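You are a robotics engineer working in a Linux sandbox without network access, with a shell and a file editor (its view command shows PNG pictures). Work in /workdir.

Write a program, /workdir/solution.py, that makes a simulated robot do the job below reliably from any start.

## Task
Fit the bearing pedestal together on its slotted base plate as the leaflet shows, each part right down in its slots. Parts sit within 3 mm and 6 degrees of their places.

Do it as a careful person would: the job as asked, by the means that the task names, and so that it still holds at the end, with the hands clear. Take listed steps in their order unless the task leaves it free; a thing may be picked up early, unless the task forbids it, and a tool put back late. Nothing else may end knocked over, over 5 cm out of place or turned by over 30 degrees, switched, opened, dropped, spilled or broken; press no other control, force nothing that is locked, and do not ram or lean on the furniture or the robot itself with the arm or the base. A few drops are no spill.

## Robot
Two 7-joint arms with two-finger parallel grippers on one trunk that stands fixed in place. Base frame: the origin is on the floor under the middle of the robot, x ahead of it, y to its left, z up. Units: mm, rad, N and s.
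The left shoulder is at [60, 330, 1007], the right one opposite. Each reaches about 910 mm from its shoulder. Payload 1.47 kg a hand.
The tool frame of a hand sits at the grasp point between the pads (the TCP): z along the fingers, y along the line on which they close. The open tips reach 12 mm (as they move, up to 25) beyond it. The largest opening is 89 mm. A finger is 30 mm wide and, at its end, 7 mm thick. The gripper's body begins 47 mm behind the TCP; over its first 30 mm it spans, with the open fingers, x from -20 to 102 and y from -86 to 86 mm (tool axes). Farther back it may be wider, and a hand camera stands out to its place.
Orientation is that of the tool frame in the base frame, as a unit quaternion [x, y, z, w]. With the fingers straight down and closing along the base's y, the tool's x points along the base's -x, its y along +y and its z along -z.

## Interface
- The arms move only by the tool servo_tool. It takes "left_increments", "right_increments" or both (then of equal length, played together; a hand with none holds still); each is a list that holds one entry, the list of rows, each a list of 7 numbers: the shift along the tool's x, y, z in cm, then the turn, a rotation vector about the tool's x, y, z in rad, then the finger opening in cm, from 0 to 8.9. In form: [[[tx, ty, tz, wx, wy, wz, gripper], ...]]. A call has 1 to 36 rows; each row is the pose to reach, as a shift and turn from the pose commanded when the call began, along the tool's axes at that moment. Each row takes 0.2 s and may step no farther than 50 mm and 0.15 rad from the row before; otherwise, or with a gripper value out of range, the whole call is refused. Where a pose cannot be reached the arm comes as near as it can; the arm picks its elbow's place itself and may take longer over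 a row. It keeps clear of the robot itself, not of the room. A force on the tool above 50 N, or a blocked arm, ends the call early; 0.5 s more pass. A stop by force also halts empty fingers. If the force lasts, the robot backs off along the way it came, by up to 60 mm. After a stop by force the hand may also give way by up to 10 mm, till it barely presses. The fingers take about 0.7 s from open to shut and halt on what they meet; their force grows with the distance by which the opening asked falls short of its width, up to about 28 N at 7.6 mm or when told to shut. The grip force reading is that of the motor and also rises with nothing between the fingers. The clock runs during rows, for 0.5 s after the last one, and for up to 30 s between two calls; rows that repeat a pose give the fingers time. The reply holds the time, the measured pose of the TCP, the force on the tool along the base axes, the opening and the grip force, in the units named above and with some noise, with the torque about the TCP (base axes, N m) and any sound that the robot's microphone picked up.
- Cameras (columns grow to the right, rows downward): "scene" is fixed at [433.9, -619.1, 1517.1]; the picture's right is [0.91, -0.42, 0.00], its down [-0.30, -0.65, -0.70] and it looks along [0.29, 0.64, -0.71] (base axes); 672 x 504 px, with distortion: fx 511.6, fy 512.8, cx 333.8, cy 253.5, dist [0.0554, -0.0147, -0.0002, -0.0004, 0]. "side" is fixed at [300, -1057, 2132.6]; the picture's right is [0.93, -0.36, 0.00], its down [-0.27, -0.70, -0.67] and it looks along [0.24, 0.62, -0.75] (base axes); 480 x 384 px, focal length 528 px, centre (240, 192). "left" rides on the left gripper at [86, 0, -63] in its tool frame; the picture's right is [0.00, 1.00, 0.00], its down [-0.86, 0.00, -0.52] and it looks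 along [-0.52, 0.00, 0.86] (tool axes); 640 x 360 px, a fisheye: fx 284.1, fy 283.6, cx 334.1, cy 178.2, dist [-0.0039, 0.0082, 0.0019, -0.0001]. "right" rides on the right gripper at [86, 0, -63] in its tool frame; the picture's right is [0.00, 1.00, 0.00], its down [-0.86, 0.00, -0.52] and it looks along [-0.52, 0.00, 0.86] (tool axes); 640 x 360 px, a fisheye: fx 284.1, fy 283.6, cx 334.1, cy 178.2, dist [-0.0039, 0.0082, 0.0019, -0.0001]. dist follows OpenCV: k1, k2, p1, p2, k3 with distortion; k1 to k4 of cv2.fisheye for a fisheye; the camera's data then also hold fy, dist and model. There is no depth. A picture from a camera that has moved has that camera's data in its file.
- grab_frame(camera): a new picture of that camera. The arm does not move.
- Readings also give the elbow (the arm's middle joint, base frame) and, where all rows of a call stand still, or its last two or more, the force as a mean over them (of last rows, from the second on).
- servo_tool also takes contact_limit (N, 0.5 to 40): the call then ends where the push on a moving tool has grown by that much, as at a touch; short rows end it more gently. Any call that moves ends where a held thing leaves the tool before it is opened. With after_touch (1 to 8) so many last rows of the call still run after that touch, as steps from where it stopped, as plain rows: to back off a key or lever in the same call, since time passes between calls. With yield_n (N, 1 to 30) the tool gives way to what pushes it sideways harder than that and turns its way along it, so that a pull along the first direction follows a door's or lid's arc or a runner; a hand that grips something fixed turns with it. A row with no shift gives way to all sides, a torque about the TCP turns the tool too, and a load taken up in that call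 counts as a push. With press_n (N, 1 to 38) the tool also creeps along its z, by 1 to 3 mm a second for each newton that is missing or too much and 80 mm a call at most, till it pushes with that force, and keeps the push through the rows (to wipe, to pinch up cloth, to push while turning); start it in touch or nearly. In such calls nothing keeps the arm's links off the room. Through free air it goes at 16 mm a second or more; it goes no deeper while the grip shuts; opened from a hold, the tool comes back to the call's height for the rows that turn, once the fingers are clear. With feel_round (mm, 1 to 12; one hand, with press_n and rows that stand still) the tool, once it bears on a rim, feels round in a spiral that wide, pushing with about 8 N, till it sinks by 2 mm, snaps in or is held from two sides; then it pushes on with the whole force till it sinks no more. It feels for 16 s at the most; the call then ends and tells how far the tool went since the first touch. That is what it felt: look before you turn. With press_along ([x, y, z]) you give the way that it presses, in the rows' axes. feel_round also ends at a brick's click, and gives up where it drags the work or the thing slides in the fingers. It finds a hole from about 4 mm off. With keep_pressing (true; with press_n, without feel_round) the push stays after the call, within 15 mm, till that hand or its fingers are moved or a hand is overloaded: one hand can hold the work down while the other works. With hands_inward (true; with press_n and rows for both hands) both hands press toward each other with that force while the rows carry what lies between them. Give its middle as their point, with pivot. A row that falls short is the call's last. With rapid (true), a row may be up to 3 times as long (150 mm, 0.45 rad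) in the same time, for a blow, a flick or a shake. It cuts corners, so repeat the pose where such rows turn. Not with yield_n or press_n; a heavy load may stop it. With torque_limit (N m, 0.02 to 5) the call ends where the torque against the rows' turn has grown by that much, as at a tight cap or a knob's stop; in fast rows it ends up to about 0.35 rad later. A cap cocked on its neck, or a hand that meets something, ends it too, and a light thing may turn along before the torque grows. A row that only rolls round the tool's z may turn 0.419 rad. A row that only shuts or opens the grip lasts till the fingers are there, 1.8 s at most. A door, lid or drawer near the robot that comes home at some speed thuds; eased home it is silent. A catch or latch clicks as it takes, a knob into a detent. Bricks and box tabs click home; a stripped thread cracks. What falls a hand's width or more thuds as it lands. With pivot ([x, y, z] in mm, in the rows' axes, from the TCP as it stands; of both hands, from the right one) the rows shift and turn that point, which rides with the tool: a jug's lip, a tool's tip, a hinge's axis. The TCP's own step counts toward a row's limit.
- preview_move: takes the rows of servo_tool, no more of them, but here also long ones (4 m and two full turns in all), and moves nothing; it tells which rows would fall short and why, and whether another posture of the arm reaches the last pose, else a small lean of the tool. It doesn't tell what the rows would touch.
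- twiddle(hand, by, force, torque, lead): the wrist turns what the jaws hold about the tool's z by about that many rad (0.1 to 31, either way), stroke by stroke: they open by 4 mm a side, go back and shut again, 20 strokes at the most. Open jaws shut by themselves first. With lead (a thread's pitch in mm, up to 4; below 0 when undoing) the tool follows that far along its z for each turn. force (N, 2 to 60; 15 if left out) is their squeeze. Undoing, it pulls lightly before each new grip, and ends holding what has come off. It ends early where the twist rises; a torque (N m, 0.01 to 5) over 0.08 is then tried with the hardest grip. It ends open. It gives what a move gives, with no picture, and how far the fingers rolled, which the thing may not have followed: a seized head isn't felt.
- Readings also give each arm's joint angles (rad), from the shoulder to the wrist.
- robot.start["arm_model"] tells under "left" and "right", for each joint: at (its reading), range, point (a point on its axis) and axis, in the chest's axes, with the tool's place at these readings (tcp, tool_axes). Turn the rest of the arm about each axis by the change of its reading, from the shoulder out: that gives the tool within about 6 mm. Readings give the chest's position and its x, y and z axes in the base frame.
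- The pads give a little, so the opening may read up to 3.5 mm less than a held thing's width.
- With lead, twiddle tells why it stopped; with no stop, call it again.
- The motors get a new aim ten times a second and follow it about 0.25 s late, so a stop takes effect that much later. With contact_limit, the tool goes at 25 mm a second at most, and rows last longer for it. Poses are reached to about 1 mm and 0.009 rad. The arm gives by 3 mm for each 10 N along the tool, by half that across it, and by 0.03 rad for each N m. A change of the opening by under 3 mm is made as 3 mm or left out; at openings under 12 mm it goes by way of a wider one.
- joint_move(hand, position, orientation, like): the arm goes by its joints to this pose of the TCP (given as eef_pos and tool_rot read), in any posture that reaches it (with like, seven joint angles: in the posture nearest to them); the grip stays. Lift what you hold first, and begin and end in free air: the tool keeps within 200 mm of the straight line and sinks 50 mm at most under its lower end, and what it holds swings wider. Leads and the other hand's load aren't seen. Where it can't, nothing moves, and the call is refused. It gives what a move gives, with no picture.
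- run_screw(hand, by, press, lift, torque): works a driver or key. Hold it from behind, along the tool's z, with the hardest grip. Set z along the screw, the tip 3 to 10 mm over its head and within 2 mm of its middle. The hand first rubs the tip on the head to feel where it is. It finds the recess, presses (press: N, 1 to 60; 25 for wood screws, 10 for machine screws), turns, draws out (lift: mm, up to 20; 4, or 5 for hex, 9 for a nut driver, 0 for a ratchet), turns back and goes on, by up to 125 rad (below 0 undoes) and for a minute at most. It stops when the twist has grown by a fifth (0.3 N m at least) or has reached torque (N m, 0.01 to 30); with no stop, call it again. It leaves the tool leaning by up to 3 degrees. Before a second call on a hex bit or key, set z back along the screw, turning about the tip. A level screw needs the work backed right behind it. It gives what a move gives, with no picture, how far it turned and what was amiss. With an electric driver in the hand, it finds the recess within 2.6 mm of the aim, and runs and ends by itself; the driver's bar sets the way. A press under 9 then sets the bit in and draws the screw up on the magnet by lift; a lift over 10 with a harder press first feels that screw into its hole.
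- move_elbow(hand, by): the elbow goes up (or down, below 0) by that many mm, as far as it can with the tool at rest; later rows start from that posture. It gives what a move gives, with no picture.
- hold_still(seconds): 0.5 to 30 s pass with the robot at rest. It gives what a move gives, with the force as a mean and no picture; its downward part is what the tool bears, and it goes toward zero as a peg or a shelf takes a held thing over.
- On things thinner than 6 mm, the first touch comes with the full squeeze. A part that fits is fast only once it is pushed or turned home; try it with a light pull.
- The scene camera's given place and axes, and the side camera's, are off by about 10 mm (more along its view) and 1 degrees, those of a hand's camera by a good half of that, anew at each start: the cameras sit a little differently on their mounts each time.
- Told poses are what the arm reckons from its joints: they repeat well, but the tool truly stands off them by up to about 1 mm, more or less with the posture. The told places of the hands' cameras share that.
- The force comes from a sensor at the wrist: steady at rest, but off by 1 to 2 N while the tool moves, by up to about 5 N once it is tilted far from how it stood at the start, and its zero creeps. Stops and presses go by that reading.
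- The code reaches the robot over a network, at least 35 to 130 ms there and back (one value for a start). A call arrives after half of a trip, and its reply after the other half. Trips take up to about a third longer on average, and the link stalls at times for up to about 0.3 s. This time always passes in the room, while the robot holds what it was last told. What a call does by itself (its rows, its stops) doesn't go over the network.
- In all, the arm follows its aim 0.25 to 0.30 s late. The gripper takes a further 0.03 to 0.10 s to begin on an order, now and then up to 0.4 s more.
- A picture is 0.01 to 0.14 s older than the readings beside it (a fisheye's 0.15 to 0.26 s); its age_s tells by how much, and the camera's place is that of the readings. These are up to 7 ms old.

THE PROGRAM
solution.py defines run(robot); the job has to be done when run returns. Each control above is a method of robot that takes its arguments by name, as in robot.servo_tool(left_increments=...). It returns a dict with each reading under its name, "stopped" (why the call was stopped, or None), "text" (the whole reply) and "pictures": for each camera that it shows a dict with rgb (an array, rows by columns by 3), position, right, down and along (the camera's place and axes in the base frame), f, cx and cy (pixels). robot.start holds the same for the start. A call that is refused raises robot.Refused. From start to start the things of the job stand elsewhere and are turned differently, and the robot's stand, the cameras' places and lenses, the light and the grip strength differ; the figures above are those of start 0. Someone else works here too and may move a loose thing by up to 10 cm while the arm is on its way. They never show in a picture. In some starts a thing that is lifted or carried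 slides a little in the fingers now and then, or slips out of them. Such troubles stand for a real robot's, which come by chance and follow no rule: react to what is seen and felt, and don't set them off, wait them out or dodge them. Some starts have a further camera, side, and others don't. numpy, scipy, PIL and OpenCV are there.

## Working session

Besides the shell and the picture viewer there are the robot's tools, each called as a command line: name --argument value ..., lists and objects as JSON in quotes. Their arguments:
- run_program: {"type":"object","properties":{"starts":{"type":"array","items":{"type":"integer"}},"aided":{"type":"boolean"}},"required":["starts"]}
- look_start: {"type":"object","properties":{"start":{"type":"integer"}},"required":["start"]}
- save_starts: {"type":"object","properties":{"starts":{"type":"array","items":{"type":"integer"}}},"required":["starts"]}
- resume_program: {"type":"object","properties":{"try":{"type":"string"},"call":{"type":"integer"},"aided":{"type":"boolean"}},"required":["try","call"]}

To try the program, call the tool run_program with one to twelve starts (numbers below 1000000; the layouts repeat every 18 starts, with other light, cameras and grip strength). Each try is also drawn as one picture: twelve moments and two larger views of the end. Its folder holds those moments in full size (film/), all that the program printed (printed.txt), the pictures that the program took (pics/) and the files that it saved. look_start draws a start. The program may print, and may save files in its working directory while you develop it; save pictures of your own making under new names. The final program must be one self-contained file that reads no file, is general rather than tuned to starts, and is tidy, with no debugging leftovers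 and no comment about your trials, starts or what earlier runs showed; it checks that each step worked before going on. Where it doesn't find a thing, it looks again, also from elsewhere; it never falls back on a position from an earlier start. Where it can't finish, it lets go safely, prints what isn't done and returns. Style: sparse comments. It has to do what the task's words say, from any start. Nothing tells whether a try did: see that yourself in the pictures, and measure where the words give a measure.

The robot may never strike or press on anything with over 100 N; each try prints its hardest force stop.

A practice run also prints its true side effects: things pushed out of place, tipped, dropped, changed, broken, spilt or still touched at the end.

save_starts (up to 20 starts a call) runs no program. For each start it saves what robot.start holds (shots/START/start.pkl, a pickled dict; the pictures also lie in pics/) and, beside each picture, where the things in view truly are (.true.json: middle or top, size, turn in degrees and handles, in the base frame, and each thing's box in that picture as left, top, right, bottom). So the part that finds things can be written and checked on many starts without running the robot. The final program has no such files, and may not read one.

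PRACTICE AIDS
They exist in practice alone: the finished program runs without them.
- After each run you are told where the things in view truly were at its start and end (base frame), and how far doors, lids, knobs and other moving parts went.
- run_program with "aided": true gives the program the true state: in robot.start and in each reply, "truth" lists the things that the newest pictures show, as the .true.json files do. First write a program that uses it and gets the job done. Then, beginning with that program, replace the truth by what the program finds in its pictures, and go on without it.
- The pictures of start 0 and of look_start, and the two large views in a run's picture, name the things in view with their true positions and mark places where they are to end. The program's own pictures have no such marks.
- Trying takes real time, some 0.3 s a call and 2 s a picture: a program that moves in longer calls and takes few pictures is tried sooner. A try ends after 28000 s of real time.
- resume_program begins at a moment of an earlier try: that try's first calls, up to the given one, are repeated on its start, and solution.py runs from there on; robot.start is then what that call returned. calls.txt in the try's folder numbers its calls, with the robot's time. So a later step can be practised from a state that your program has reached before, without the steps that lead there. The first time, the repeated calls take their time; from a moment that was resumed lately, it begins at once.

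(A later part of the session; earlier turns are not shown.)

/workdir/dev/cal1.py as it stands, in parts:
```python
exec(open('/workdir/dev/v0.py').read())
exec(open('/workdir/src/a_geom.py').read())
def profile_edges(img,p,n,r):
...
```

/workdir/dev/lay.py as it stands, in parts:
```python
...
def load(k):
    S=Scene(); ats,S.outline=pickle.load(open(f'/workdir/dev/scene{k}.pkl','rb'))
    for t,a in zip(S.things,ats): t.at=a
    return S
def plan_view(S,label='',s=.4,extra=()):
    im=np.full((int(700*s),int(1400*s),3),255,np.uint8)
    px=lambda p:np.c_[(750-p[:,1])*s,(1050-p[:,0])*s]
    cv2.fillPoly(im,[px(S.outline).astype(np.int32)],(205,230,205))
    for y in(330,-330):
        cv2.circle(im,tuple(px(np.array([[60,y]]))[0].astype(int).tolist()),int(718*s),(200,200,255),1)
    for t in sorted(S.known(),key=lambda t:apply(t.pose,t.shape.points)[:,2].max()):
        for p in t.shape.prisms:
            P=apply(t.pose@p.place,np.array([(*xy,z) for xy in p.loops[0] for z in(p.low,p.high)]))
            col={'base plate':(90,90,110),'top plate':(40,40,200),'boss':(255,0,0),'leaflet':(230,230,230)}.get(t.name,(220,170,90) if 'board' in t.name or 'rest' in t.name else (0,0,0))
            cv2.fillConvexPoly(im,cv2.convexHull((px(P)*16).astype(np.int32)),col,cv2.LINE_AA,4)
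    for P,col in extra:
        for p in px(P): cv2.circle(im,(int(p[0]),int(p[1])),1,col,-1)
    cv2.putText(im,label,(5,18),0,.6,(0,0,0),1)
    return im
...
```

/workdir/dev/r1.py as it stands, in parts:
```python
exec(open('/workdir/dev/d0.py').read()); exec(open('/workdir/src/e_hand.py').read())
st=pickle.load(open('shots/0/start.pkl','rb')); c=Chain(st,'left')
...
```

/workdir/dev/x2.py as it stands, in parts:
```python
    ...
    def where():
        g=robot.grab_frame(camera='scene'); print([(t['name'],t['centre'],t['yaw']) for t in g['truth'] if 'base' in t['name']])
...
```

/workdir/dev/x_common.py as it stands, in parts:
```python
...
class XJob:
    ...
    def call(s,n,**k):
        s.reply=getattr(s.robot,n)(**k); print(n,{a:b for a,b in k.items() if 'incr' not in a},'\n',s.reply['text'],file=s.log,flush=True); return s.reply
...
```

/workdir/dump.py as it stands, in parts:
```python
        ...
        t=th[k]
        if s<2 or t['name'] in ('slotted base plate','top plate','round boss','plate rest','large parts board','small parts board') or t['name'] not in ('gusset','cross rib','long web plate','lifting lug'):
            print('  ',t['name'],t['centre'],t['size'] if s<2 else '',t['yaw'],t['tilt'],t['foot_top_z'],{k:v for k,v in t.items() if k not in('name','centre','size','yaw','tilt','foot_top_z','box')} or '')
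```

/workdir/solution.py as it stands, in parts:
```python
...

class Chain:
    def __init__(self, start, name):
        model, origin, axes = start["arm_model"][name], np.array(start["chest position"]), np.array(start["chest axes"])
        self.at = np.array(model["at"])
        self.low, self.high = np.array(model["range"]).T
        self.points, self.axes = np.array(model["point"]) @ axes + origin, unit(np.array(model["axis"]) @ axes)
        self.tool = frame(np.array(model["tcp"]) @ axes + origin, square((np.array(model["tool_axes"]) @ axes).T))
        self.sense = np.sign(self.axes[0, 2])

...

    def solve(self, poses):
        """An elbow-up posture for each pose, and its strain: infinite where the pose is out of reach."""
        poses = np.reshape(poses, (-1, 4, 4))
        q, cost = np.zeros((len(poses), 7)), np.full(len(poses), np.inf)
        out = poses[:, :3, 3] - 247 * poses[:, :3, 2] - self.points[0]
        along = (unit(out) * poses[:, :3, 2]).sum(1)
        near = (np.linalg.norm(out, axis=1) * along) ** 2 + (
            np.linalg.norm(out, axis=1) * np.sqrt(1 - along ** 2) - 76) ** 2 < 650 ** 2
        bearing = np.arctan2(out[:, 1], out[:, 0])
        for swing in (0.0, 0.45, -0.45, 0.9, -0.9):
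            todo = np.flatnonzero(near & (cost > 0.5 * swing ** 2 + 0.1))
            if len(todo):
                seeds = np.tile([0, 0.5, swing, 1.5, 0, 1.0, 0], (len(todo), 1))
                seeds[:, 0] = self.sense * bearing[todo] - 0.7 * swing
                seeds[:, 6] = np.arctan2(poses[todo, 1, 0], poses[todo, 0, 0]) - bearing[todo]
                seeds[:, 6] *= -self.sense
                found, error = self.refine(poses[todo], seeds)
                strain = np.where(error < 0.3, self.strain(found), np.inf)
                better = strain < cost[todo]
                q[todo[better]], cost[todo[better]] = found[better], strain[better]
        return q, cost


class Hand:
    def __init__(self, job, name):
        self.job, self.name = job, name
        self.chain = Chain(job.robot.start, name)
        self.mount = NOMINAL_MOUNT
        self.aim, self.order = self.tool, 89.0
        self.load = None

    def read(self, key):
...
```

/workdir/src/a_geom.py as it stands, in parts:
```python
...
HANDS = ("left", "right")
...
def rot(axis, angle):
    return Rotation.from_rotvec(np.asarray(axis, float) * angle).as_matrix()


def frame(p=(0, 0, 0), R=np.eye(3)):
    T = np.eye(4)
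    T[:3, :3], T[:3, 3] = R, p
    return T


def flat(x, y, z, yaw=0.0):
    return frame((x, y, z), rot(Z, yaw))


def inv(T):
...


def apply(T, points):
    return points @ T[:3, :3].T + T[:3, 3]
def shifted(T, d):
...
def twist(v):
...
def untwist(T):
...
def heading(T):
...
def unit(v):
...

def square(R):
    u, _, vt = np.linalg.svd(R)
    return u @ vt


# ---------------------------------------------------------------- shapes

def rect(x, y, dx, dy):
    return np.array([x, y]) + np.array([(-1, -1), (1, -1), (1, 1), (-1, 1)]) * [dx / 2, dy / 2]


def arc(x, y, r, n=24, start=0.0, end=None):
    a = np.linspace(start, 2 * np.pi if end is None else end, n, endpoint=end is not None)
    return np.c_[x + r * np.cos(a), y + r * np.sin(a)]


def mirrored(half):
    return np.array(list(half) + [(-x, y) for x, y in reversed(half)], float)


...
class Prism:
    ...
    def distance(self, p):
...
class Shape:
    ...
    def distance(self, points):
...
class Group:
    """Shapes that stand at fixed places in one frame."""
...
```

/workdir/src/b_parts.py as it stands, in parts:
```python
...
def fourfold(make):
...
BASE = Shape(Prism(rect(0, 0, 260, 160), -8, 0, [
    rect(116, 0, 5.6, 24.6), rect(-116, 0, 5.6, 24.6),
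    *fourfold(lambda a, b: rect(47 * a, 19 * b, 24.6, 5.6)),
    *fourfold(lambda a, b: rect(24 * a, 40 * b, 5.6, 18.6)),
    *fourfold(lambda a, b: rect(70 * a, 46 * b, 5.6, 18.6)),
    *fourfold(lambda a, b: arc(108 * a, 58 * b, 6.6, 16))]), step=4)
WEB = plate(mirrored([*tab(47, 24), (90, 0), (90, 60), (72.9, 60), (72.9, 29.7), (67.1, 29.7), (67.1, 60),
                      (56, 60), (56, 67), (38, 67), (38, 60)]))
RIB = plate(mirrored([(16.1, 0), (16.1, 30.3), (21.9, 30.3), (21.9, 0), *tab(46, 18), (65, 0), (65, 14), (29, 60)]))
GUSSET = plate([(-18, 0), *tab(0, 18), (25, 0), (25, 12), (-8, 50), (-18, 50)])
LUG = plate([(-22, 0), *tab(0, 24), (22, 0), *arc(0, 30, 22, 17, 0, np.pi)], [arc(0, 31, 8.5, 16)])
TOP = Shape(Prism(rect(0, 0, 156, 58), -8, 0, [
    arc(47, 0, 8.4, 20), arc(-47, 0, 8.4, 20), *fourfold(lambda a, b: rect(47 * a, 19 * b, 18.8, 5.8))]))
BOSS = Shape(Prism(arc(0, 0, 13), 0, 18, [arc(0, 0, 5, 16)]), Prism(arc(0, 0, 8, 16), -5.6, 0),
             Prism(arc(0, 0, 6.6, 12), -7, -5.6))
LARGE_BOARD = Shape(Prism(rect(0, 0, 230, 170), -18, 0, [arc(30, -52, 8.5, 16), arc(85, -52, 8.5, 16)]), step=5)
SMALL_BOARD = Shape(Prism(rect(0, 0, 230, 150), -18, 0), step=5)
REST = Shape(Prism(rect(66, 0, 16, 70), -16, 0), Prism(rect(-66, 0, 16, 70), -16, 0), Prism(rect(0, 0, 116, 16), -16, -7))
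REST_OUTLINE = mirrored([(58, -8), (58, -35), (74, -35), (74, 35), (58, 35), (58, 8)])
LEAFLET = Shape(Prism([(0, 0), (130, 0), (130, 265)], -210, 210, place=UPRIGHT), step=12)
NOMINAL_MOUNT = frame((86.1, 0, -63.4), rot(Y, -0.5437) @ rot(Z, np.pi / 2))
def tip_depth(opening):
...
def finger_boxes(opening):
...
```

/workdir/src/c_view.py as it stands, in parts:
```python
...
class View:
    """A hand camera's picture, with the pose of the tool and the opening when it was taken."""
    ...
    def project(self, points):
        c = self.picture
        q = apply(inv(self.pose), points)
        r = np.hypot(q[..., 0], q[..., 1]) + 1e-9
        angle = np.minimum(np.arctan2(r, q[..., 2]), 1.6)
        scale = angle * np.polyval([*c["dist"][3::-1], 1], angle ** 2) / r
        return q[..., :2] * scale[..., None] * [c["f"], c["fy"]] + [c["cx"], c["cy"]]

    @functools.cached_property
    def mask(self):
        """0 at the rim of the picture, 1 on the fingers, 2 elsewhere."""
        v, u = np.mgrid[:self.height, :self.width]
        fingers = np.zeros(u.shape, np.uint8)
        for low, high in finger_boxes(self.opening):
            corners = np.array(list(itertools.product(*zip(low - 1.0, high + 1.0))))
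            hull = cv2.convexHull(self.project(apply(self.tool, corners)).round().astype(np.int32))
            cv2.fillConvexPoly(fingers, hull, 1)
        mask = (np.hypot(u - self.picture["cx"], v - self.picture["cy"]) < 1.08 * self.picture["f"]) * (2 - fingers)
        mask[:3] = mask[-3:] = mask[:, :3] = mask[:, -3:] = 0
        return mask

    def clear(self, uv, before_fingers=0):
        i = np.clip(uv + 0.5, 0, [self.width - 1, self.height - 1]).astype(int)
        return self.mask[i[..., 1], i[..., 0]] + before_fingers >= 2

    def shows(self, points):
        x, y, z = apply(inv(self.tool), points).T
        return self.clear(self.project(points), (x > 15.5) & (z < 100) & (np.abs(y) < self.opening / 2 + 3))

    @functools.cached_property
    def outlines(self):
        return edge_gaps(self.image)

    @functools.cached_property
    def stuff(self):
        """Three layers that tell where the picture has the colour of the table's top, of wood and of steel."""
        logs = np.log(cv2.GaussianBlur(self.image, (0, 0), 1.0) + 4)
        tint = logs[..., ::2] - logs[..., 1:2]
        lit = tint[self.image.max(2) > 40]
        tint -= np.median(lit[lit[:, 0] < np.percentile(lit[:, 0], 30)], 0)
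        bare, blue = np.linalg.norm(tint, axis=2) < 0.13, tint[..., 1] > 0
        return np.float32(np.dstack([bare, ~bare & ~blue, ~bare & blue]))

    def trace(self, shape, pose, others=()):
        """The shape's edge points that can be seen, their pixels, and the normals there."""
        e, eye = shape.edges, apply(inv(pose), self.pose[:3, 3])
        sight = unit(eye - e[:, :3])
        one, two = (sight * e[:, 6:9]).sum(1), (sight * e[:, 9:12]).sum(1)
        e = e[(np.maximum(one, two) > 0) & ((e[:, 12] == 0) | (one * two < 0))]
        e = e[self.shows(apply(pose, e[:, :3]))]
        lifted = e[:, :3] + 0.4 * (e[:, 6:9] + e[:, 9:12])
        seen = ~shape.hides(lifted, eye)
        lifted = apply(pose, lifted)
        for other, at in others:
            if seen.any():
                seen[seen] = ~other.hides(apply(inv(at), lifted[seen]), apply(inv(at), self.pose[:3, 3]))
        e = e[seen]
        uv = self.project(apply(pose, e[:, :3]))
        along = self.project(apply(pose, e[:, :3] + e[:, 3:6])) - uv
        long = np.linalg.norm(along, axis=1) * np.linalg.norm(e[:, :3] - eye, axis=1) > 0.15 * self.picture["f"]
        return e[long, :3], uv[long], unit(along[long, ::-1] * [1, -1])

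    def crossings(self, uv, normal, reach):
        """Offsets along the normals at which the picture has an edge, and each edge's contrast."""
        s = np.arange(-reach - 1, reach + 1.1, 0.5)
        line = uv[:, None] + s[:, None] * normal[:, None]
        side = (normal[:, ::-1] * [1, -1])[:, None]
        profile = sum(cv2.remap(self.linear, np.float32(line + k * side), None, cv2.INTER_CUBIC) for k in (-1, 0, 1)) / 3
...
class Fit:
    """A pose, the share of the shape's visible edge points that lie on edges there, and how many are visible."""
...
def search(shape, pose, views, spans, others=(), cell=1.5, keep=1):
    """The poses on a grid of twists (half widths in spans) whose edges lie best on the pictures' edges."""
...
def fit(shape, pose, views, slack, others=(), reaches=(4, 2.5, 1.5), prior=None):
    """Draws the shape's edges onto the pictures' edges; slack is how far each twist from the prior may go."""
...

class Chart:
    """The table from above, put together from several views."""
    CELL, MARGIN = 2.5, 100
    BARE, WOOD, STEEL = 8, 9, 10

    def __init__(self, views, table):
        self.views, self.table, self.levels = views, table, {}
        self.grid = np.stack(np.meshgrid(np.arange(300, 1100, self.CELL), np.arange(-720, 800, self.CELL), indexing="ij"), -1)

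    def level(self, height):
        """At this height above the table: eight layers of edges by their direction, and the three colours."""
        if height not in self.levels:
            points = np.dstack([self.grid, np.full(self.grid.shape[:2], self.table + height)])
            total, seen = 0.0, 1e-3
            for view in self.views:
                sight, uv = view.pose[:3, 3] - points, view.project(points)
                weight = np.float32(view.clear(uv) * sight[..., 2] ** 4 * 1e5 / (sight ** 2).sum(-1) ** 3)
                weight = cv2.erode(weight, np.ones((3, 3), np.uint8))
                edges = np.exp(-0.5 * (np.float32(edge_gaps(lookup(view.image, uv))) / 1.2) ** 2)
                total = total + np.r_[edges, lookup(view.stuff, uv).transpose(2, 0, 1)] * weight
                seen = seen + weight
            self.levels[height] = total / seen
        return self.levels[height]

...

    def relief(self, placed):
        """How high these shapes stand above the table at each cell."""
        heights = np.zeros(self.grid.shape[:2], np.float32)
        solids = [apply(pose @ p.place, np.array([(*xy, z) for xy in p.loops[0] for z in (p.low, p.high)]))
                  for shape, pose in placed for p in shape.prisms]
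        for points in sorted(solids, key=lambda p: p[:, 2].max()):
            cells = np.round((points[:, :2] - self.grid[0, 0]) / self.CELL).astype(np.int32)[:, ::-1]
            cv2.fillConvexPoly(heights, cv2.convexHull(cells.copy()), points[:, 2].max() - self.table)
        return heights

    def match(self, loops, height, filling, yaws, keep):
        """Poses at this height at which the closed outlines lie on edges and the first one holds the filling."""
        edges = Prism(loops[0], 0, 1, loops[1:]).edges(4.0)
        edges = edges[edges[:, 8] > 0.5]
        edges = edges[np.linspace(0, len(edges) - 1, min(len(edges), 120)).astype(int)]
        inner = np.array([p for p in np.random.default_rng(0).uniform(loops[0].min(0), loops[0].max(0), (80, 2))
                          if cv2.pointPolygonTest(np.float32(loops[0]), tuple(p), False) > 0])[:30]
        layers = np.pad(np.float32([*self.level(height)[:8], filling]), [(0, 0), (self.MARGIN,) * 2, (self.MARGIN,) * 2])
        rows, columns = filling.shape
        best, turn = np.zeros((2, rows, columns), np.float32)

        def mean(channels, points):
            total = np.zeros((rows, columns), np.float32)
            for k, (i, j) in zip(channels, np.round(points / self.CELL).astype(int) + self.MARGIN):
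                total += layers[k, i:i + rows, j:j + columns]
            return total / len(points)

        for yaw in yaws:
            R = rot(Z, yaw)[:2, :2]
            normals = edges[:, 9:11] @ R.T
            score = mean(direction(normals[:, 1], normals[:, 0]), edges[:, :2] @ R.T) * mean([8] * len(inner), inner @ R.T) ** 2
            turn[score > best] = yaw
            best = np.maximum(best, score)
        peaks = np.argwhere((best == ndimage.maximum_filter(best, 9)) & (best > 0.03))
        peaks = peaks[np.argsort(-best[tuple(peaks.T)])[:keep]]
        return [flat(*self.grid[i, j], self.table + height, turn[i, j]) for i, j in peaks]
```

```bash
cd /workdir; mkdir -p old; cp -r src old/src_ctx2
python - <<'EOF'
import re
p='src/a_geom.py'; s=open(p).read()
s=s.replace('''def square(R):
    u, _, vt = np.linalg.svd(R)
    return u @ vt
''','''def square(R):
    u, _, vt = np.linalg.svd(R)
    return u @ vt


def levelled(T):
    return flat(*T[:3, 3], heading(T))


def apart(A, B, arm=60.0):
    """How far two poses differ, with a turn counted at this arm's length."""
    way = untwist(inv(A) @ B)
    return np.hypot(np.linalg.norm(way[:3]), arm * np.linalg.norm(way[3:]))


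def pointing(azimuth, lean=0.0):
    """Fingers down with the camera behind them as seen along the azimuth, then leaned that way."""
    return rot(Z, azimuth) @ rot(Y, -lean) @ np.diag([-1.0, 1.0, -1.0])
''')
open(p,'w').write(s)

p='src/b_parts.py'; s=open(p).read()
s+='''

@functools.cache
def gripper(opening):
    """Points on the gripper's skin, and the room that each should keep."""
    body = [((-22, -52, -77), (32, 52, -47)), ((-38, -52, -170), (38, 52, -77)), ((-57, -30, -120), (-30, 30, -82)),
            ((32, -22, -110), (73, 22, -72)), ((73, -22, -98), (110, 22, -62)), ((-50, -50, -300), (50, 50, -170))]
    boxes = [(box, 5, 0.9) for box in finger_boxes(opening)] + [(box, 15, 7.0) for box in body]
    points, margins = [], []
    for (low, high), step, margin in boxes:
        axes = [np.linspace(a, b, int(np.ceil((b - a) / step)) + 1) for a, b in zip(low, high)]
        grid = np.stack(np.meshgrid(*axes, indexing="ij"), -1).reshape(-1, 3)
        points.append(grid[((grid == low) | (grid == high)).any(1)])
        margins.append(np.full(len(points[-1]), margin))
    return np.vstack(points), np.concatenate(margins)


class Kind:
    """One step of the leaflet: a sort of part, its places on the base plate, and the ways to hold it.

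    A grasp is the tool's pose in the part's frame. It is set by the height of the fingers' lowest corner,
    an offset along the part, a lean in the plane of the pads and a turn about the part's upright axis.
    """

    def __init__(self, name, shape, places, lows, offsets, leans, width=5, opening=22, turns=2, entry=7, aside=0):
        self.name, self.shape, self.places = name, shape, places
        self.width, self.opening, self.entry, self.aside = width, opening, entry, aside
        self.turns = [flat(0, 0, 0, 2 * np.pi * i / turns) for i in range(turns)]
        yaws = np.radians(np.arange(0, 360, 180 if turns <= 2 else 15))
        leans = np.radians(sorted({s * lean for lean in leans for s in (1, -1)}))
        grasps, costs = [], []
        for low, x, lean, yaw, back in itertools.product(lows, offsets, leans, yaws, (0, 11.5)):
            if back and abs(lean) < 0.7:
                continue
            R = pointing(yaw, lean)
            ahead = np.sign(lean) * (15 * (np.cos(lean) - np.cos(2 * lean)) - back)
            tip = rot(Z, yaw) @ [ahead, 0, low + 15 * abs(np.sin(lean))] + x * X
            grasps.append(frame(tip - tip_depth(width) * R[:, 2], R))
            costs.append(0.6 * lows.index(low) + abs(x - offsets[0]) / 12 + 3 * abs(lean) + back / 10)
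        self.grasps, self.costs = np.array(grasps), np.array(costs)


QUARTER = np.pi / 2
WEBS = Kind("web", WEB, [flat(0, y, 0) for y in (19, -19)], [30], [0, 12, -12], [0, 10, 20, 30], opening=24)
GUSSETS = Kind("gusset", GUSSET, fourfold(lambda a, b: flat(24 * a, 40 * b, 0, b * QUARTER)), [14, 22], [2, 6],
               [0, 10, 20], opening=20, turns=1, aside=3)
RIBS = Kind("rib", RIB, [flat(x, 0, 0, QUARTER) for x in (70, -70)], [36, 46], [0], [0, 5], entry=60)
LUGS = Kind("lug", LUG, [flat(x, 0, 0, QUARTER) for x in (116, -116)], [22, 32], [0], [0, 10, 20, 30], opening=18)
TOPS = Kind("top plate", TOP, [flat(0, 0, 68)], [-6.6, -5, -3.6], [0, 12, -12, 24, -24], [0, 10, 20], 58, 66)
BOSSES = Kind("boss", BOSS, [flat(x, 0, 68) for x in (47, -47)], [4, 2], [0], [0, 15, 30, 45, 60, 75], 26, 40, 12)
KINDS = [WEBS, GUSSETS, RIBS, LUGS, TOPS, BOSSES]
'''
open(p,'w').write(s)

p='src/c_view.py'; s=open(p).read()
a=s.index('class Chart:'); 
s=s[:a]+'''CELL = 2.5
GRID = np.stack(np.meshgrid(np.arange(300, 1100, CELL), np.arange(-720, 800, CELL), indexing="ij"), -1)


def cells(xy):
    return np.clip(np.round((xy - GRID[0, 0]) / CELL).astype(np.int32), 0, np.array(GRID.shape[:2]) - 1)


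class Chart:
    """The table from above, put together from several views."""
    MARGIN = 100
    BARE, WOOD, STEEL = 8, 9, 10

    def __init__(self, views, table):
        self.views, self.table, self.levels = views, table, {}

'''+s[s.index('    def level(self, height):'):]
a=s.index('    def relief(self, placed):'); b=s.index('    def match(self, loops')
s=s[:a]+s[b:]
s=s.replace('self.grid','GRID').replace('self.CELL','CELL')
open(p,'w').write(s)
EOF
cat > src/d_scene.py <<'EOF'


# ---------------------------------------------------------------- the things on the table

FLAT_SLACK = [10, 10, 1.5, 0.004, 0.004, 0.05]
FREE_SLACK = [10, 10, 10, 0.3, 0.3, 0.2]
HALF_TURN = flat(0, 0, 0, np.pi)
LYING = frame(R=rot(Y, QUARTER)) @ frame(-5.5 * Z)


class Thing:
    """at is its pose in the frame of its holder (a board, the base plate or a hand), or else on the table."""

    def __init__(self, name, shape, at=None, holder=None, kind=None):
        self.name, self.shape, self.at, self.holder, self.kind = name, shape, at, holder, kind

    @property
    def pose(self):
        return self.at if self.holder is None else self.holder.pose @ self.at

    def put(self, pose, holder=None):
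        self.at, self.holder = pose if holder is None else inv(holder.pose) @ pose, holder


class Scene:
    def __init__(self):
        def part(kind, at=None, holder=None):
            return Thing(kind.name, kind.shape, at, holder, kind)

        self.table, self.outline = 740.0, None
        self.base, self.top, self.bosses = Thing("base plate", BASE), part(TOPS), [part(BOSSES), part(BOSSES)]
        self.large, self.small = Thing("large board", LARGE_BOARD), Thing("small board", SMALL_BOARD)
        self.rest, self.leaflet = Thing("plate rest", REST), Thing("leaflet", LEAFLET)
        self.things = [
            self.leaflet, self.base, self.large, self.small, self.top, self.rest, *self.bosses,
            *(part(WEBS, flat(0, y, 0), self.large) for y in (58, 8)),
            *(part(LUGS, flat(x, -52, 0, QUARTER), self.large) for x in (-80, -30)),
            *(part(RIBS, flat(x, 0, 0, QUARTER), self.small) for x in (-92, -40)),
            *(part(GUSSETS, flat(x, 40 * s, 0, s * QUARTER), self.small) for x in (20, 80) for s in (1, -1))]

    def parts(self, holder):
        return [t for t in self.things if t.holder is holder]

    def whole(self, thing):
        return Group([(thing.shape, np.eye(4)), *((part.shape, part.at) for part in self.parts(thing))])

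    def known(self, *but):
        """The things whose place is known, but for these and what they hold."""
        return [t for t in self.things if t not in but and t.holder not in but
                and t.at is not None and (t.holder is None or t.holder.pose is not None)]

    def around(self, *but):
        return [(t.shape, t.pose) for t in self.known(*but)]

    def loose(self):
        return [t for t in self.known() if t.kind and t.holder is None]

    def waiting(self, kind):
        return [t for t in self.things if t.kind is kind and t.holder is not self.base]

    def open_places(self, kind):
        taken = [t.at[:3, 3] for t in self.parts(self.base)]
        return [p for p in kind.places if all(np.linalg.norm(p[:3, 3] - other) > 5 for other in taken)]

    def gap(self, points, things):
        """How far each point is from the table and these things."""
        gaps = points[..., 2] - self.table
        for thing in things:
            local = apply(inv(thing.pose), points)
            near = (np.abs(local - thing.shape.middle) < thing.shape.half + 15).all(-1)
            if near.any():
                gaps[near] = np.minimum(gaps[near], thing.shape.distance(local[near]))
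        return gaps

    def relief(self, placed):
        """How high these shapes stand above the table at each cell."""
        heights = np.zeros(GRID.shape[:2], np.float32)
        solids = [apply(pose @ p.place, np.array([(*xy, z) for xy in p.loops[0] for z in (p.low, p.high)]))
                  for shape, pose in placed for p in shape.prisms]
        for points in sorted(solids, key=lambda p: p[:, 2].max()):
            cv2.fillConvexPoly(heights, cv2.convexHull(cells(points[:, :2])[:, ::-1].copy()), points[:, 2].max() - self.table)
        return heights

    def vacancy(self, placed):
        """A function that tells how far places are from these shapes, as seen from above."""
        gaps = cv2.distanceTransform(np.uint8(self.relief(placed) == 0), cv2.DIST_L2, 5) * CELL
        return lambda xy: gaps[tuple(np.moveaxis(cells(xy), -1, 0))]

    def on_table(self, xy):
        """How far inside the table's rim these places are."""
        inward = unit(np.roll(self.outline, -1, 0) - self.outline) @ [[0, 1], [-1, 0]]
        return (xy @ inward.T - (self.outline * inward).sum(1)).min(-1)

    def match(self, thing, pose, views, spans, slack, cell=1.5):
        shape, others = self.whole(thing), self.around(thing)
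        return fit(shape, search(shape, pose, views, spans, others, cell)[0], views, slack, others)

    def best_views(self, views, pose, count):
        """The nearest views of this place, all by one hand."""
        def remoteness(view):
            sight = view.pose[:3, 3] - pose[:3, 3]
            return np.linalg.norm(sight) / unit(sight)[2]

        corners = pose[:3, 3] + np.c_[rect(0, 0, 24, 24), np.zeros(4)]
        views = sorted((v for v in views if v.shows(corners).all()), key=remoteness)
        by_hand = [[v for v in views if v.hand is hand][:count] for hand in dict.fromkeys(v.hand for v in views)]
        return max(by_hand, key=lambda some: sum(1 / remoteness(v) for v in some), default=[])

    def guesses(self, thing, chart):
        half, loops = np.radians(np.arange(0, 180, 2.5)), thing.shape.prisms[0].loops
        inside = self.on_table(GRID) > -40
        if thing is not self.leaflet and self.leaflet.at is not None:
            x, y = ((GRID - self.leaflet.at[:2, 3]) @ self.leaflet.at[:2, :2]).transpose(2, 0, 1)
            inside &= (x < -4) | (np.abs(y) > 215 + 0.5 * x)

        def match(outlines, height, colour, yaws, keep, allowed=True, anyway=0):
            return chart.match(outlines, height, chart.level(height)[colour] * inside * allowed + anyway, yaws, keep)

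        if thing is self.leaflet:
            return match([rect(10, 0, 20, 420)], 0, Chart.STEEL, np.radians(np.arange(-45, 46, 1.5)), 6)
        if thing is self.base:
            return [pose @ turn for pose in match(loops, 8, Chart.STEEL, half, 3) for turn in (np.eye(4), HALF_TURN)
                    if turn is not HALF_TURN or self.parts(thing)]
        if thing in (self.large, self.small):
            return [shifted(pose, Z) @ turn for pose in match(loops[:1], 17, Chart.WOOD, half, 3) for turn in (np.eye(4), HALF_TURN)]
        if thing is self.top:
            return [pose for height in (8, 17, 25) for pose in match(loops, height, Chart.STEEL, half, 2)]
        relief = self.relief(self.around(thing))
        if thing is self.rest:
            under_top = self.relief([(t.shape, t.pose) for t in self.known() if t is self.top]) > 0
            return [shifted(pose, -Z) for pose in match([REST_OUTLINE], 17, Chart.WOOD, half, 4, relief == 0, 0.7 * under_top)]
        found = []
        for ground, lower, upper in ((0, 17, 25), (8, 17, 33), (18, 33, 43)):
            free = ndimage.binary_erosion(np.abs(relief - ground) < 3)
            found += [shifted(pose, -18 * Z) for pose in match(loops, upper, Chart.STEEL, [0.0], 4, free)]
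            found += [flat(*pose[:2, 3], self.table + ground + 13, yaw) @ LYING
                      for pose in match(loops[:1], lower, Chart.STEEL, [0.0], 2, free) for yaw in 2 * half[::9]]
        return found

    def settle(self, thing, pose, views, span):
        """Fits the thing to the views, starting within span of this pose."""
        if thing is self.top:
            return self.match(thing, pose, views, [span, span, 5, 0.42, 0.18, 0.05], FREE_SLACK, 2.5)
        if thing.shape is not BOSS:
            return self.match(thing, pose, views, [span, span, 0, 0, 0, 0.05], FLAT_SLACK, 2.0)
        if pose[2, 2] > 0.5:
            return self.match(thing, pose, views, [span, span, 0, 0, 0, 0], [5, 5, 1, 0.02, 0.02, 0.01])
        return self.match(thing, pose, views, [0, span, span, 0.4, 0, 0], [1, 5, 5, 0.3, 0.02, 0.01])

    def find(self, thing, chart):
        """Looks for the thing all over the chart; tells whether it is there."""
        span, least = 5 if thing.kind else 10, 50 if thing is self.leaflet else 110
        fits = [self.settle(thing, pose, self.best_views(chart.views, pose, 3), span) for pose in self.guesses(thing, chart)]
        best = max((f for f in fits if f.count > least), key=lambda f: f.merit, default=Fit(None))
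        if best.share > 0.45:
            thing.put(best.pose)
        return best.share > 0.45
EOF
cat > src/e_hand.py <<'EOF'


# ---------------------------------------------------------------- the arms

CLEAR, TRAVEL = 848.0, 890.0


class Trouble(Exception):
    """A step did not work."""


def viewpoint(target, distance, azimuth, elevation):
    R = pointing(azimuth, np.radians(58.85 - elevation))
    return frame(target - R @ apply(NOMINAL_MOUNT, distance * Z), R)


def backed(pose, distance):
    """The tool's pose moved upward in the plane of its pads."""
    return shifted(pose, distance * unit(Z - pose[2, 1] * pose[:3, 1]))


EOF
python - <<'EOF'
s=open('/workdir/old/src_ctx2/e_hand.py').read()
c=s[s.index('class Chain:'):s.index('class Hand:')]
a=c.index('    def solve(self, poses):')
c=c[:a]+'''    def room(self, poses):
        """How far within the arm's reach these poses lie."""
        out = poses[..., :3, 3] - 247 * poses[..., :3, 2] - self.points[0]
        along = (out * poses[..., :3, 2]).sum(-1)
        return 644 - np.hypot(along, np.sqrt(np.abs((out ** 2).sum(-1) - along ** 2)) - 76)

    def solve(self, poses):
        """An elbow-up posture for each pose, and its strain: infinite where the pose is out of reach."""
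        poses = np.reshape(poses, (-1, 4, 4))
        q, cost = np.zeros((len(poses), 7)), np.full(len(poses), np.inf)
        out = poses[:, :3, 3] - 247 * poses[:, :3, 2] - self.points[0]
        near, bearing = self.room(poses) > -5, np.arctan2(out[:, 1], out[:, 0])
'''+c[c.index('        for swing in (0.0'):]
open('/workdir/src/e_hand.py','a').write(c)
EOF
cat >> src/e_hand.py <<'EOF'
class Hand:
    def __init__(self, job, name):
        self.job, self.name = job, name
        self.chain = Chain(job.robot.start, name)
        self.side = 1 if name == "left" else -1
        self.mount = NOMINAL_MOUNT
        self.aim, self.order = self.pose, 89.0

    def read(self, key):
        return np.array(self.job.reply[f"{self.name}_{key}"], float)

    @property
    def pose(self):
        return frame(self.read("eef_pos"), Rotation.from_quat(self.read("tool_rot")).as_matrix())

    @property
    def opening(self):
        return float(self.read("grip_width"))

    @property
    def load(self):
        return next(iter(self.job.scene.parts(self)), None)

    def follow(self, poses, opening=None, **options):
        """One servo call through these poses; tells why it stopped early, if it did."""
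        self.order = self.order if opening is None else float(opening)
        rows = [[*(untwist(inv(self.aim) @ p) / [10, 10, 10, 1, 1, 1]).tolist(), self.order / 10] for p in poses]
        stopped = self.job.call("servo_tool", **{f"{self.name}_increments": [rows]}, **options)
        self.aim = self.pose if stopped or "press_n" in options or apart(self.pose, poses[-1]) > 15 else poses[-1]
        return stopped

    def slide(self, *poses, opening=None, step=30.0, **options):
        rows = [self.aim]
        for pose in poses:
            start, way = rows[-1], untwist(inv(rows[-1]) @ pose)
            count = np.ceil(max(np.linalg.norm(way[:3]) / step, np.linalg.norm(way[3:]) / 0.12))
            count = int(np.clip(count, 1, 35 // len(poses)))
            rows += [start @ twist(way * (i + 1) / count) for i in range(count)]
        return self.follow(rows[1:] + rows[-1:], opening, **options)

    def grip(self, opening):
        self.follow([self.aim] * 4, opening)

    def press(self, force, rows=4, **options):
        self.follow([self.aim] * rows, press_n=force, press_along=(-self.aim[2, :3]).tolist(), **options)

    def raised(self, pose, height):
        """The pose lifted till all of the gripper and its load is above this height."""
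        points = gripper(26)[0]
        if self.load:
            points = np.vstack([points, apply(self.load.at, self.load.shape.points)])
        return shifted(pose, Z * max(0.0, height - apply(pose, points)[:, 2].min()))

    def overhead(self, pose):
        """The pose at travelling height, drawn toward the shoulder as far as reach demands, and a posture for it."""
        high = self.raised(pose, TRAVEL)
        inward = unit((self.chain.points[0] - high[:3, 3]) * [1, 1, 0])
        drawn = np.arange(0, 160, 10)
        poses = np.array([shifted(high, inward * d) for d in drawn])
        postures, strain = self.chain.solve(poses)
        if not np.isfinite(strain.min()):
            raise Trouble(f"the {self.name} arm can't get there")
        best = np.argmin(strain + 0.02 * drawn)
        return poses[best], postures[best]

    def rise(self):
        if self.raised(self.aim, TRAVEL)[2, 3] > self.aim[2, 3] + 3:
            self.slide(self.raised(self.aim, CLEAR), self.overhead(self.aim)[0])

    def travel(self, pose, opening=None):
        """Goes over everything to this pose; among the things, only as far as nothing is touched."""
        clear = self.raised(pose, CLEAR)
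        if apart(clear, self.raised(self.aim, CLEAR), 100) > 20:
            self.job.make_way(self)
            self.rise()
            high, posture = self.overhead(pose)
            stopped = self.job.call("joint_move", hand=self.name, position=high[:3, 3].tolist(), like=posture.tolist(),
                                    orientation=Rotation.from_matrix(high[:3, :3]).as_quat().tolist())
            self.aim = self.pose if stopped else high
            if stopped:
                raise Trouble(f"the {self.name} arm was stopped on its way: {stopped}")
        if self.aim[2, 3] > clear[2, 3] - 3 and (apart(self.aim, clear) > 0.5 or opening not in (None, self.order)):
            self.slide(clear, opening=opening)
        if apart(self.aim, pose) > 0.5 and self.slide(pose, opening=opening, step=10, contact_limit=7):
            raise Trouble(f"the {self.name} hand met something")

    def retire(self):
        self.travel(frame((500 if self.load else 380, 540 * self.side, 1030), pointing(-0.3 * self.side)))

    def look(self):
        self.job.call("hold_still", seconds=0.5)
        picture = self.job.robot.grab_frame(camera=self.name)["pictures"][self.name]
        return View(picture, self.read("eef_pos"), self.opening, self)
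EOF
cat > src/f_plan.py <<'EOF'


# ---------------------------------------------------------------- planning

HOVER = 62.0


class Move:
    def __init__(self, hand, part, grasp, goal):
        self.hand, self.part, self.grasp, self.goal = hand, part, grasp, goal


class Planner:
    def __init__(self, scene, hands):
        self.scene, self.hands = scene, hands

    def clearance(self, part, pose, grasp):
        """The least room that the gripper has as it takes or leaves the part at this pose."""
        kind, tool = part.kind, pose @ grasp
        others = [t for t in self.scene.known(part) if t.holder not in self.hands]
        least = np.inf
        for opening, rises in ((kind.width, [0]), (kind.opening, [0, 8, 20, 40, 70])):
            points, margins = gripper(opening)
            for rise in rises:
                least = min(least, (self.scene.gap(apply(backed(tool, rise), points), others) - margins).min())
                if least < 0:
                    return least
        return least

    def stretch(self, hand, poses):
        """A cost that grows as the poses near the end of the arm's reach, or the gripper the table."""
        room = np.minimum(hand.chain.room(poses), hand.chain.room(poses + frame(HOVER * Z, np.zeros((3, 3)))) + 6)
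        lowest = poses[..., 2, 3] + (poses[..., 2, :3] @ gripper(26)[0][::12].T).min(-1)
        return np.where((room > 3) & (lowest > self.scene.table - 3), (np.maximum(0, 35 - room) / 25) ** 2, np.inf)

    def choose(self, parts, goals, goal_costs=0.0, turns=None):
        """The best way to bring one of these parts to one of these poses, if there is any."""
        kind = parts[0].kind
        turns = kind.turns if turns is None else turns
        ends = np.array([goal @ turn for goal in goals for turn in turns])
        end_costs = np.repeat(np.broadcast_to(goal_costs, len(goals)), len(turns))
        ways, costs = [], []
        for part, hand in itertools.product(parts, self.hands):
            if part.holder is hand:
                grasps, first = inv(part.at)[None], np.zeros(1)
            elif part.holder in self.hands or hand.load:
                continue
            else:
                grasps, first = kind.grasps, kind.costs + self.stretch(hand, part.pose @ kind.grasps)
            for grasp, cost in zip(grasps[np.isfinite(first)], first[np.isfinite(first)]):
                ways.append((hand, part, grasp))
                costs.append(cost + end_costs + self.stretch(hand, ends @ grasp))
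        costs = np.reshape(costs, (len(ways), len(ends)))

        @functools.cache
        def taking(i):
            hand, part, grasp = ways[i]
            return 0.0 if part.holder is hand else self.effort(hand, part, part.pose, grasp)

        best, least, tried = None, np.inf, 0
        for i, k in zip(*np.unravel_index(np.argsort(costs, None), costs.shape)):
            if costs[i, k] >= least or tried > (400 if best is None else 40):
                break
            if costs[i, k] + taking(i) < least:
                tried += 1
                hand, part, grasp = ways[i]
                total = costs[i, k] + taking(i) + self.effort(hand, part, ends[k], grasp)
                if total < least:
                    best, least = Move(hand, part, grasp, ends[k]), total
        return best

    def effort(self, hand, part, pose, grasp):
        room = self.clearance(part, pose, grasp)
        if room < 0:
            return np.inf
        return 0.3 * max(0.0, 3 - room) + hand.chain.solve([pose @ grasp, backed(pose @ grasp, 25)])[1].max()

    def spots(self, part, reserved):
        """Poses at which the part can wait on the table, and how little each suits."""
        scene = self.scene
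        vacancy = scene.vacancy([(t.shape, t.pose) for t in scene.known(part) if t.holder not in self.hands] + reserved)
        places = GRID[::8, ::8].reshape(-1, 2)
        poses, costs = [], []
        for yaw in np.radians(np.arange(0, 180, 30 if part is scene.top else 180)):
            outline = places[:, None] + part.shape.points[::9, :2] @ rot(Z, yaw)[:2, :2].T
            gap, inside = vacancy(outline).min(1), scene.on_table(outline).min(1)
            far = np.min([np.linalg.norm(places - hand.chain.points[0, :2], axis=1) for hand in self.hands], 0)
            cost = (np.maximum(0, 45 - gap) / 12 + np.maximum(0, 45 - inside) / 20 + np.maximum(0, far - 620) / 25
                    + np.linalg.norm(places - part.pose[:2, 3], axis=1) / 300)
            for i in np.flatnonzero((gap > 14) & (inside > 8) & (far < 690)):
                poses.append(flat(*places[i], scene.table - part.shape.points[:, 2].min(), yaw))
                costs.append(cost[i])
        best = np.argsort(costs)[:40 if part is scene.top else 10]
        return [poses[i] for i in best], np.array(costs)[best]

    def needs(self, holder):
        """The plain tool poses at which the remaining work on this holder is done, each with its hand."""
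        def plain(kind, pose):
            return pose @ kind.grasps[kind.costs.argmin()]

        def handiest(poses):
            return max(self.hands, key=lambda hand: hand.chain.room(np.array(poses)).min())

        scene, needs = self.scene, []
        for kind in KINDS:
            parts = [t for t in scene.waiting(kind) if t.at is not None and holder in (scene.base, t.holder)]
            if parts:
                picks = [plain(kind, levelled(t.pose)) for t in parts]
                poses = [plain(kind, holder.pose @ p) for p in scene.open_places(kind)] if holder is scene.base else picks
                needs += [(handiest(picks), backed(pose, 25)) for pose in poses if kind is not BOSSES]
        return needs

    def shift(self, holder, wanted):
        """The shortest free slide of the holder that gives the arms this much room, or else the most."""
        scene, needs = self.scene, self.needs(holder)
        shifts = np.array([(x, y, 0.0) for x in range(-220, 61, 5) for y in range(-200, 201, 5)])
        moved = np.zeros((len(shifts), 4, 4))
        moved[:, :3, 3] = shifts
        room = np.min([hand.chain.room(pose + moved) for hand, pose in needs] + [np.full(len(shifts), wanted)], 0)
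        length = np.linalg.norm(shifts, axis=1)
        fixed = [t for t in scene.known(holder) if t.kind is None]
        vacancy = scene.vacancy([(t.shape, t.pose) for t in fixed])
        rim = apply(holder.pose, holder.shape.points)[:, :2]
        margins = np.minimum(vacancy(rim) - CELL, 9)
        for i in np.argsort(length - 8 * room):
            path = np.linspace(0, 1, 2 + int(length[i] / 6))[:, None, None] * shifts[i, :2]
            if length[i] == 0 or (scene.on_table(rim + path[-1]).min() > -60 and (vacancy(rim + path) >= margins).all()
                                  and scene.on_table(holder.pose[:2, 3] + path[-1, 0]) > 70):
                return shifts[i]

    def swept(self, holder, shift):
        return [(holder.shape, shifted(holder.pose, s * shift)) for s in np.linspace(0, 1, 2 + int(np.linalg.norm(shift) / 15))]
EOF
cat > dev/d0.py.new <<'EOF'
EOF
rm dev/d0.py.new
sed -i "s/for f in('a_geom','b_parts','c_view','d_scene')/for f in('a_geom','b_parts','c_view','d_scene','e_hand','f_plan')/" dev/d0.py
python - <<'EOF'
s=open('/workdir/dev/lay.py').read()
s=s.replace("for t,a in zip(S.things,ats): t.at=a","for t,a in zip([S.base,S.large,S.small,S.rest,S.leaflet,S.top,*S.bosses],ats): t.at=a\n    if k==9: S.bosses[0].at=flat(608,206,753,0.1)@LYING; S.bosses[1].at=flat(870,475,747)")
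open('/workdir/dev/lay.py','w').write(s)
EOF
cat > dev/p1.py <<'EOF'
exec(open('/workdir/dev/lay.py').read())
class FJ: pass
for k in map(int,sys.argv[1:]):
    S=load(k); j=FJ(); j.robot=FJ(); j.robot.start=j.reply=pickle.load(open(f'/workdir/shots/{k}/start.pkl','rb')); j.scene=S
    hands=[Hand(j,n) for n in HANDS]; P=Planner(S,hands); t0=time.time()
    out=f'{k}:'
    for h in(S.base,S.large,S.small):
        d=P.shift(h,12); N=P.needs(h); out+=f' {h.name} {d[:2]} room {min(a.chain.room(p) for a,p in N):.0f}->{min(a.chain.room(shifted(p,d)) for a,p in N):.0f};'
    print(out,round(time.time()-t0,1))
EOF
python dev/p1.py $(seq 0 17)
```

```text
0: base plate [-80.  15.] room -66->13; large board [-35.  45.] room -28->8; small board [0. 0.] room 53->53; 0.1
1: base plate [-60. -60.] room -71->13; large board [0. 0.] room 49->49; small board [0. 0.] room 28->28; 0.0
2: base plate [-85.  40.] room -80->13; large board [-5.  0.] room 11->16; small board [0. 0.] room 169->169; 0.0
3: base plate [-30. -30.] room -28->14; large board [-15.  -5.] room -3->12; small board [0. 0.] room 61->61; 0.0
4: base plate [-45. -15.] room -32->13; large board [-20.   0.] room -8->12; small board [0. 0.] room 128->128; 0.0
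5: base plate [-55.  40.] room -55->12; large board [0. 0.] room 23->23; small board [0. 0.] room 76->76; 0.0
6: base plate [-50.  30.] room -45->13; large board [0. 0.] room 43->43; small board [0. 0.] room 73->73; 0.0
7: base plate [-15.  -5.] room -3->12; large board [0. 0.] room 54->54; small board [0. 0.] room 76->76; 0.0
8: base plate [-5.  0.] room 8->12; large board [0. 0.] room 41->41; small board [0. 0.] room 40->40; 0.0
9: base plate [-120.  -50.] room -114->13; large board [-35. -40.] room -35->4; small board [-5.  0.] room 7->12; 0.2
10: base plate [-165.  -90.] room -178->8; large board [-30.  35.] room -56->-32; small board [0. 0.] room 11->11; 1.6
11: base plate [0. 0.] room 43->43; large board [0. 0.] room 57->57; small board [0. 0.] room 207->207; 0.0
12: base plate [-15.  15.] room -8->13; large board [0. 0.] room 55->55; small board [0. 0.] room 34->34; 0.0
13: base plate [-80. -20.] room -65->12; large board [-5.  0.] room 11->16; small board [0. 0.] room 74->74; 0.0
14: base plate [-30. -30.] room -29->12; large board [0. 0.] room 18->18; small board [0. 0.] room 25->25; 0.0
15: base plate [-80.  40.] room -77->12; large board [0. 0.] room 38->38; small board [0. 0.] room 106->106; 0.0
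16: base plate [0. 0.] room 24->24; large board [0. 0.] room 72->72; small board [0. 0.] room 96->96; 0.0
17: base plate [0. 0.] room 62->62; large board [0. 0.] room 108->108; small board [0. 0.] room 144->144; 0.0
```

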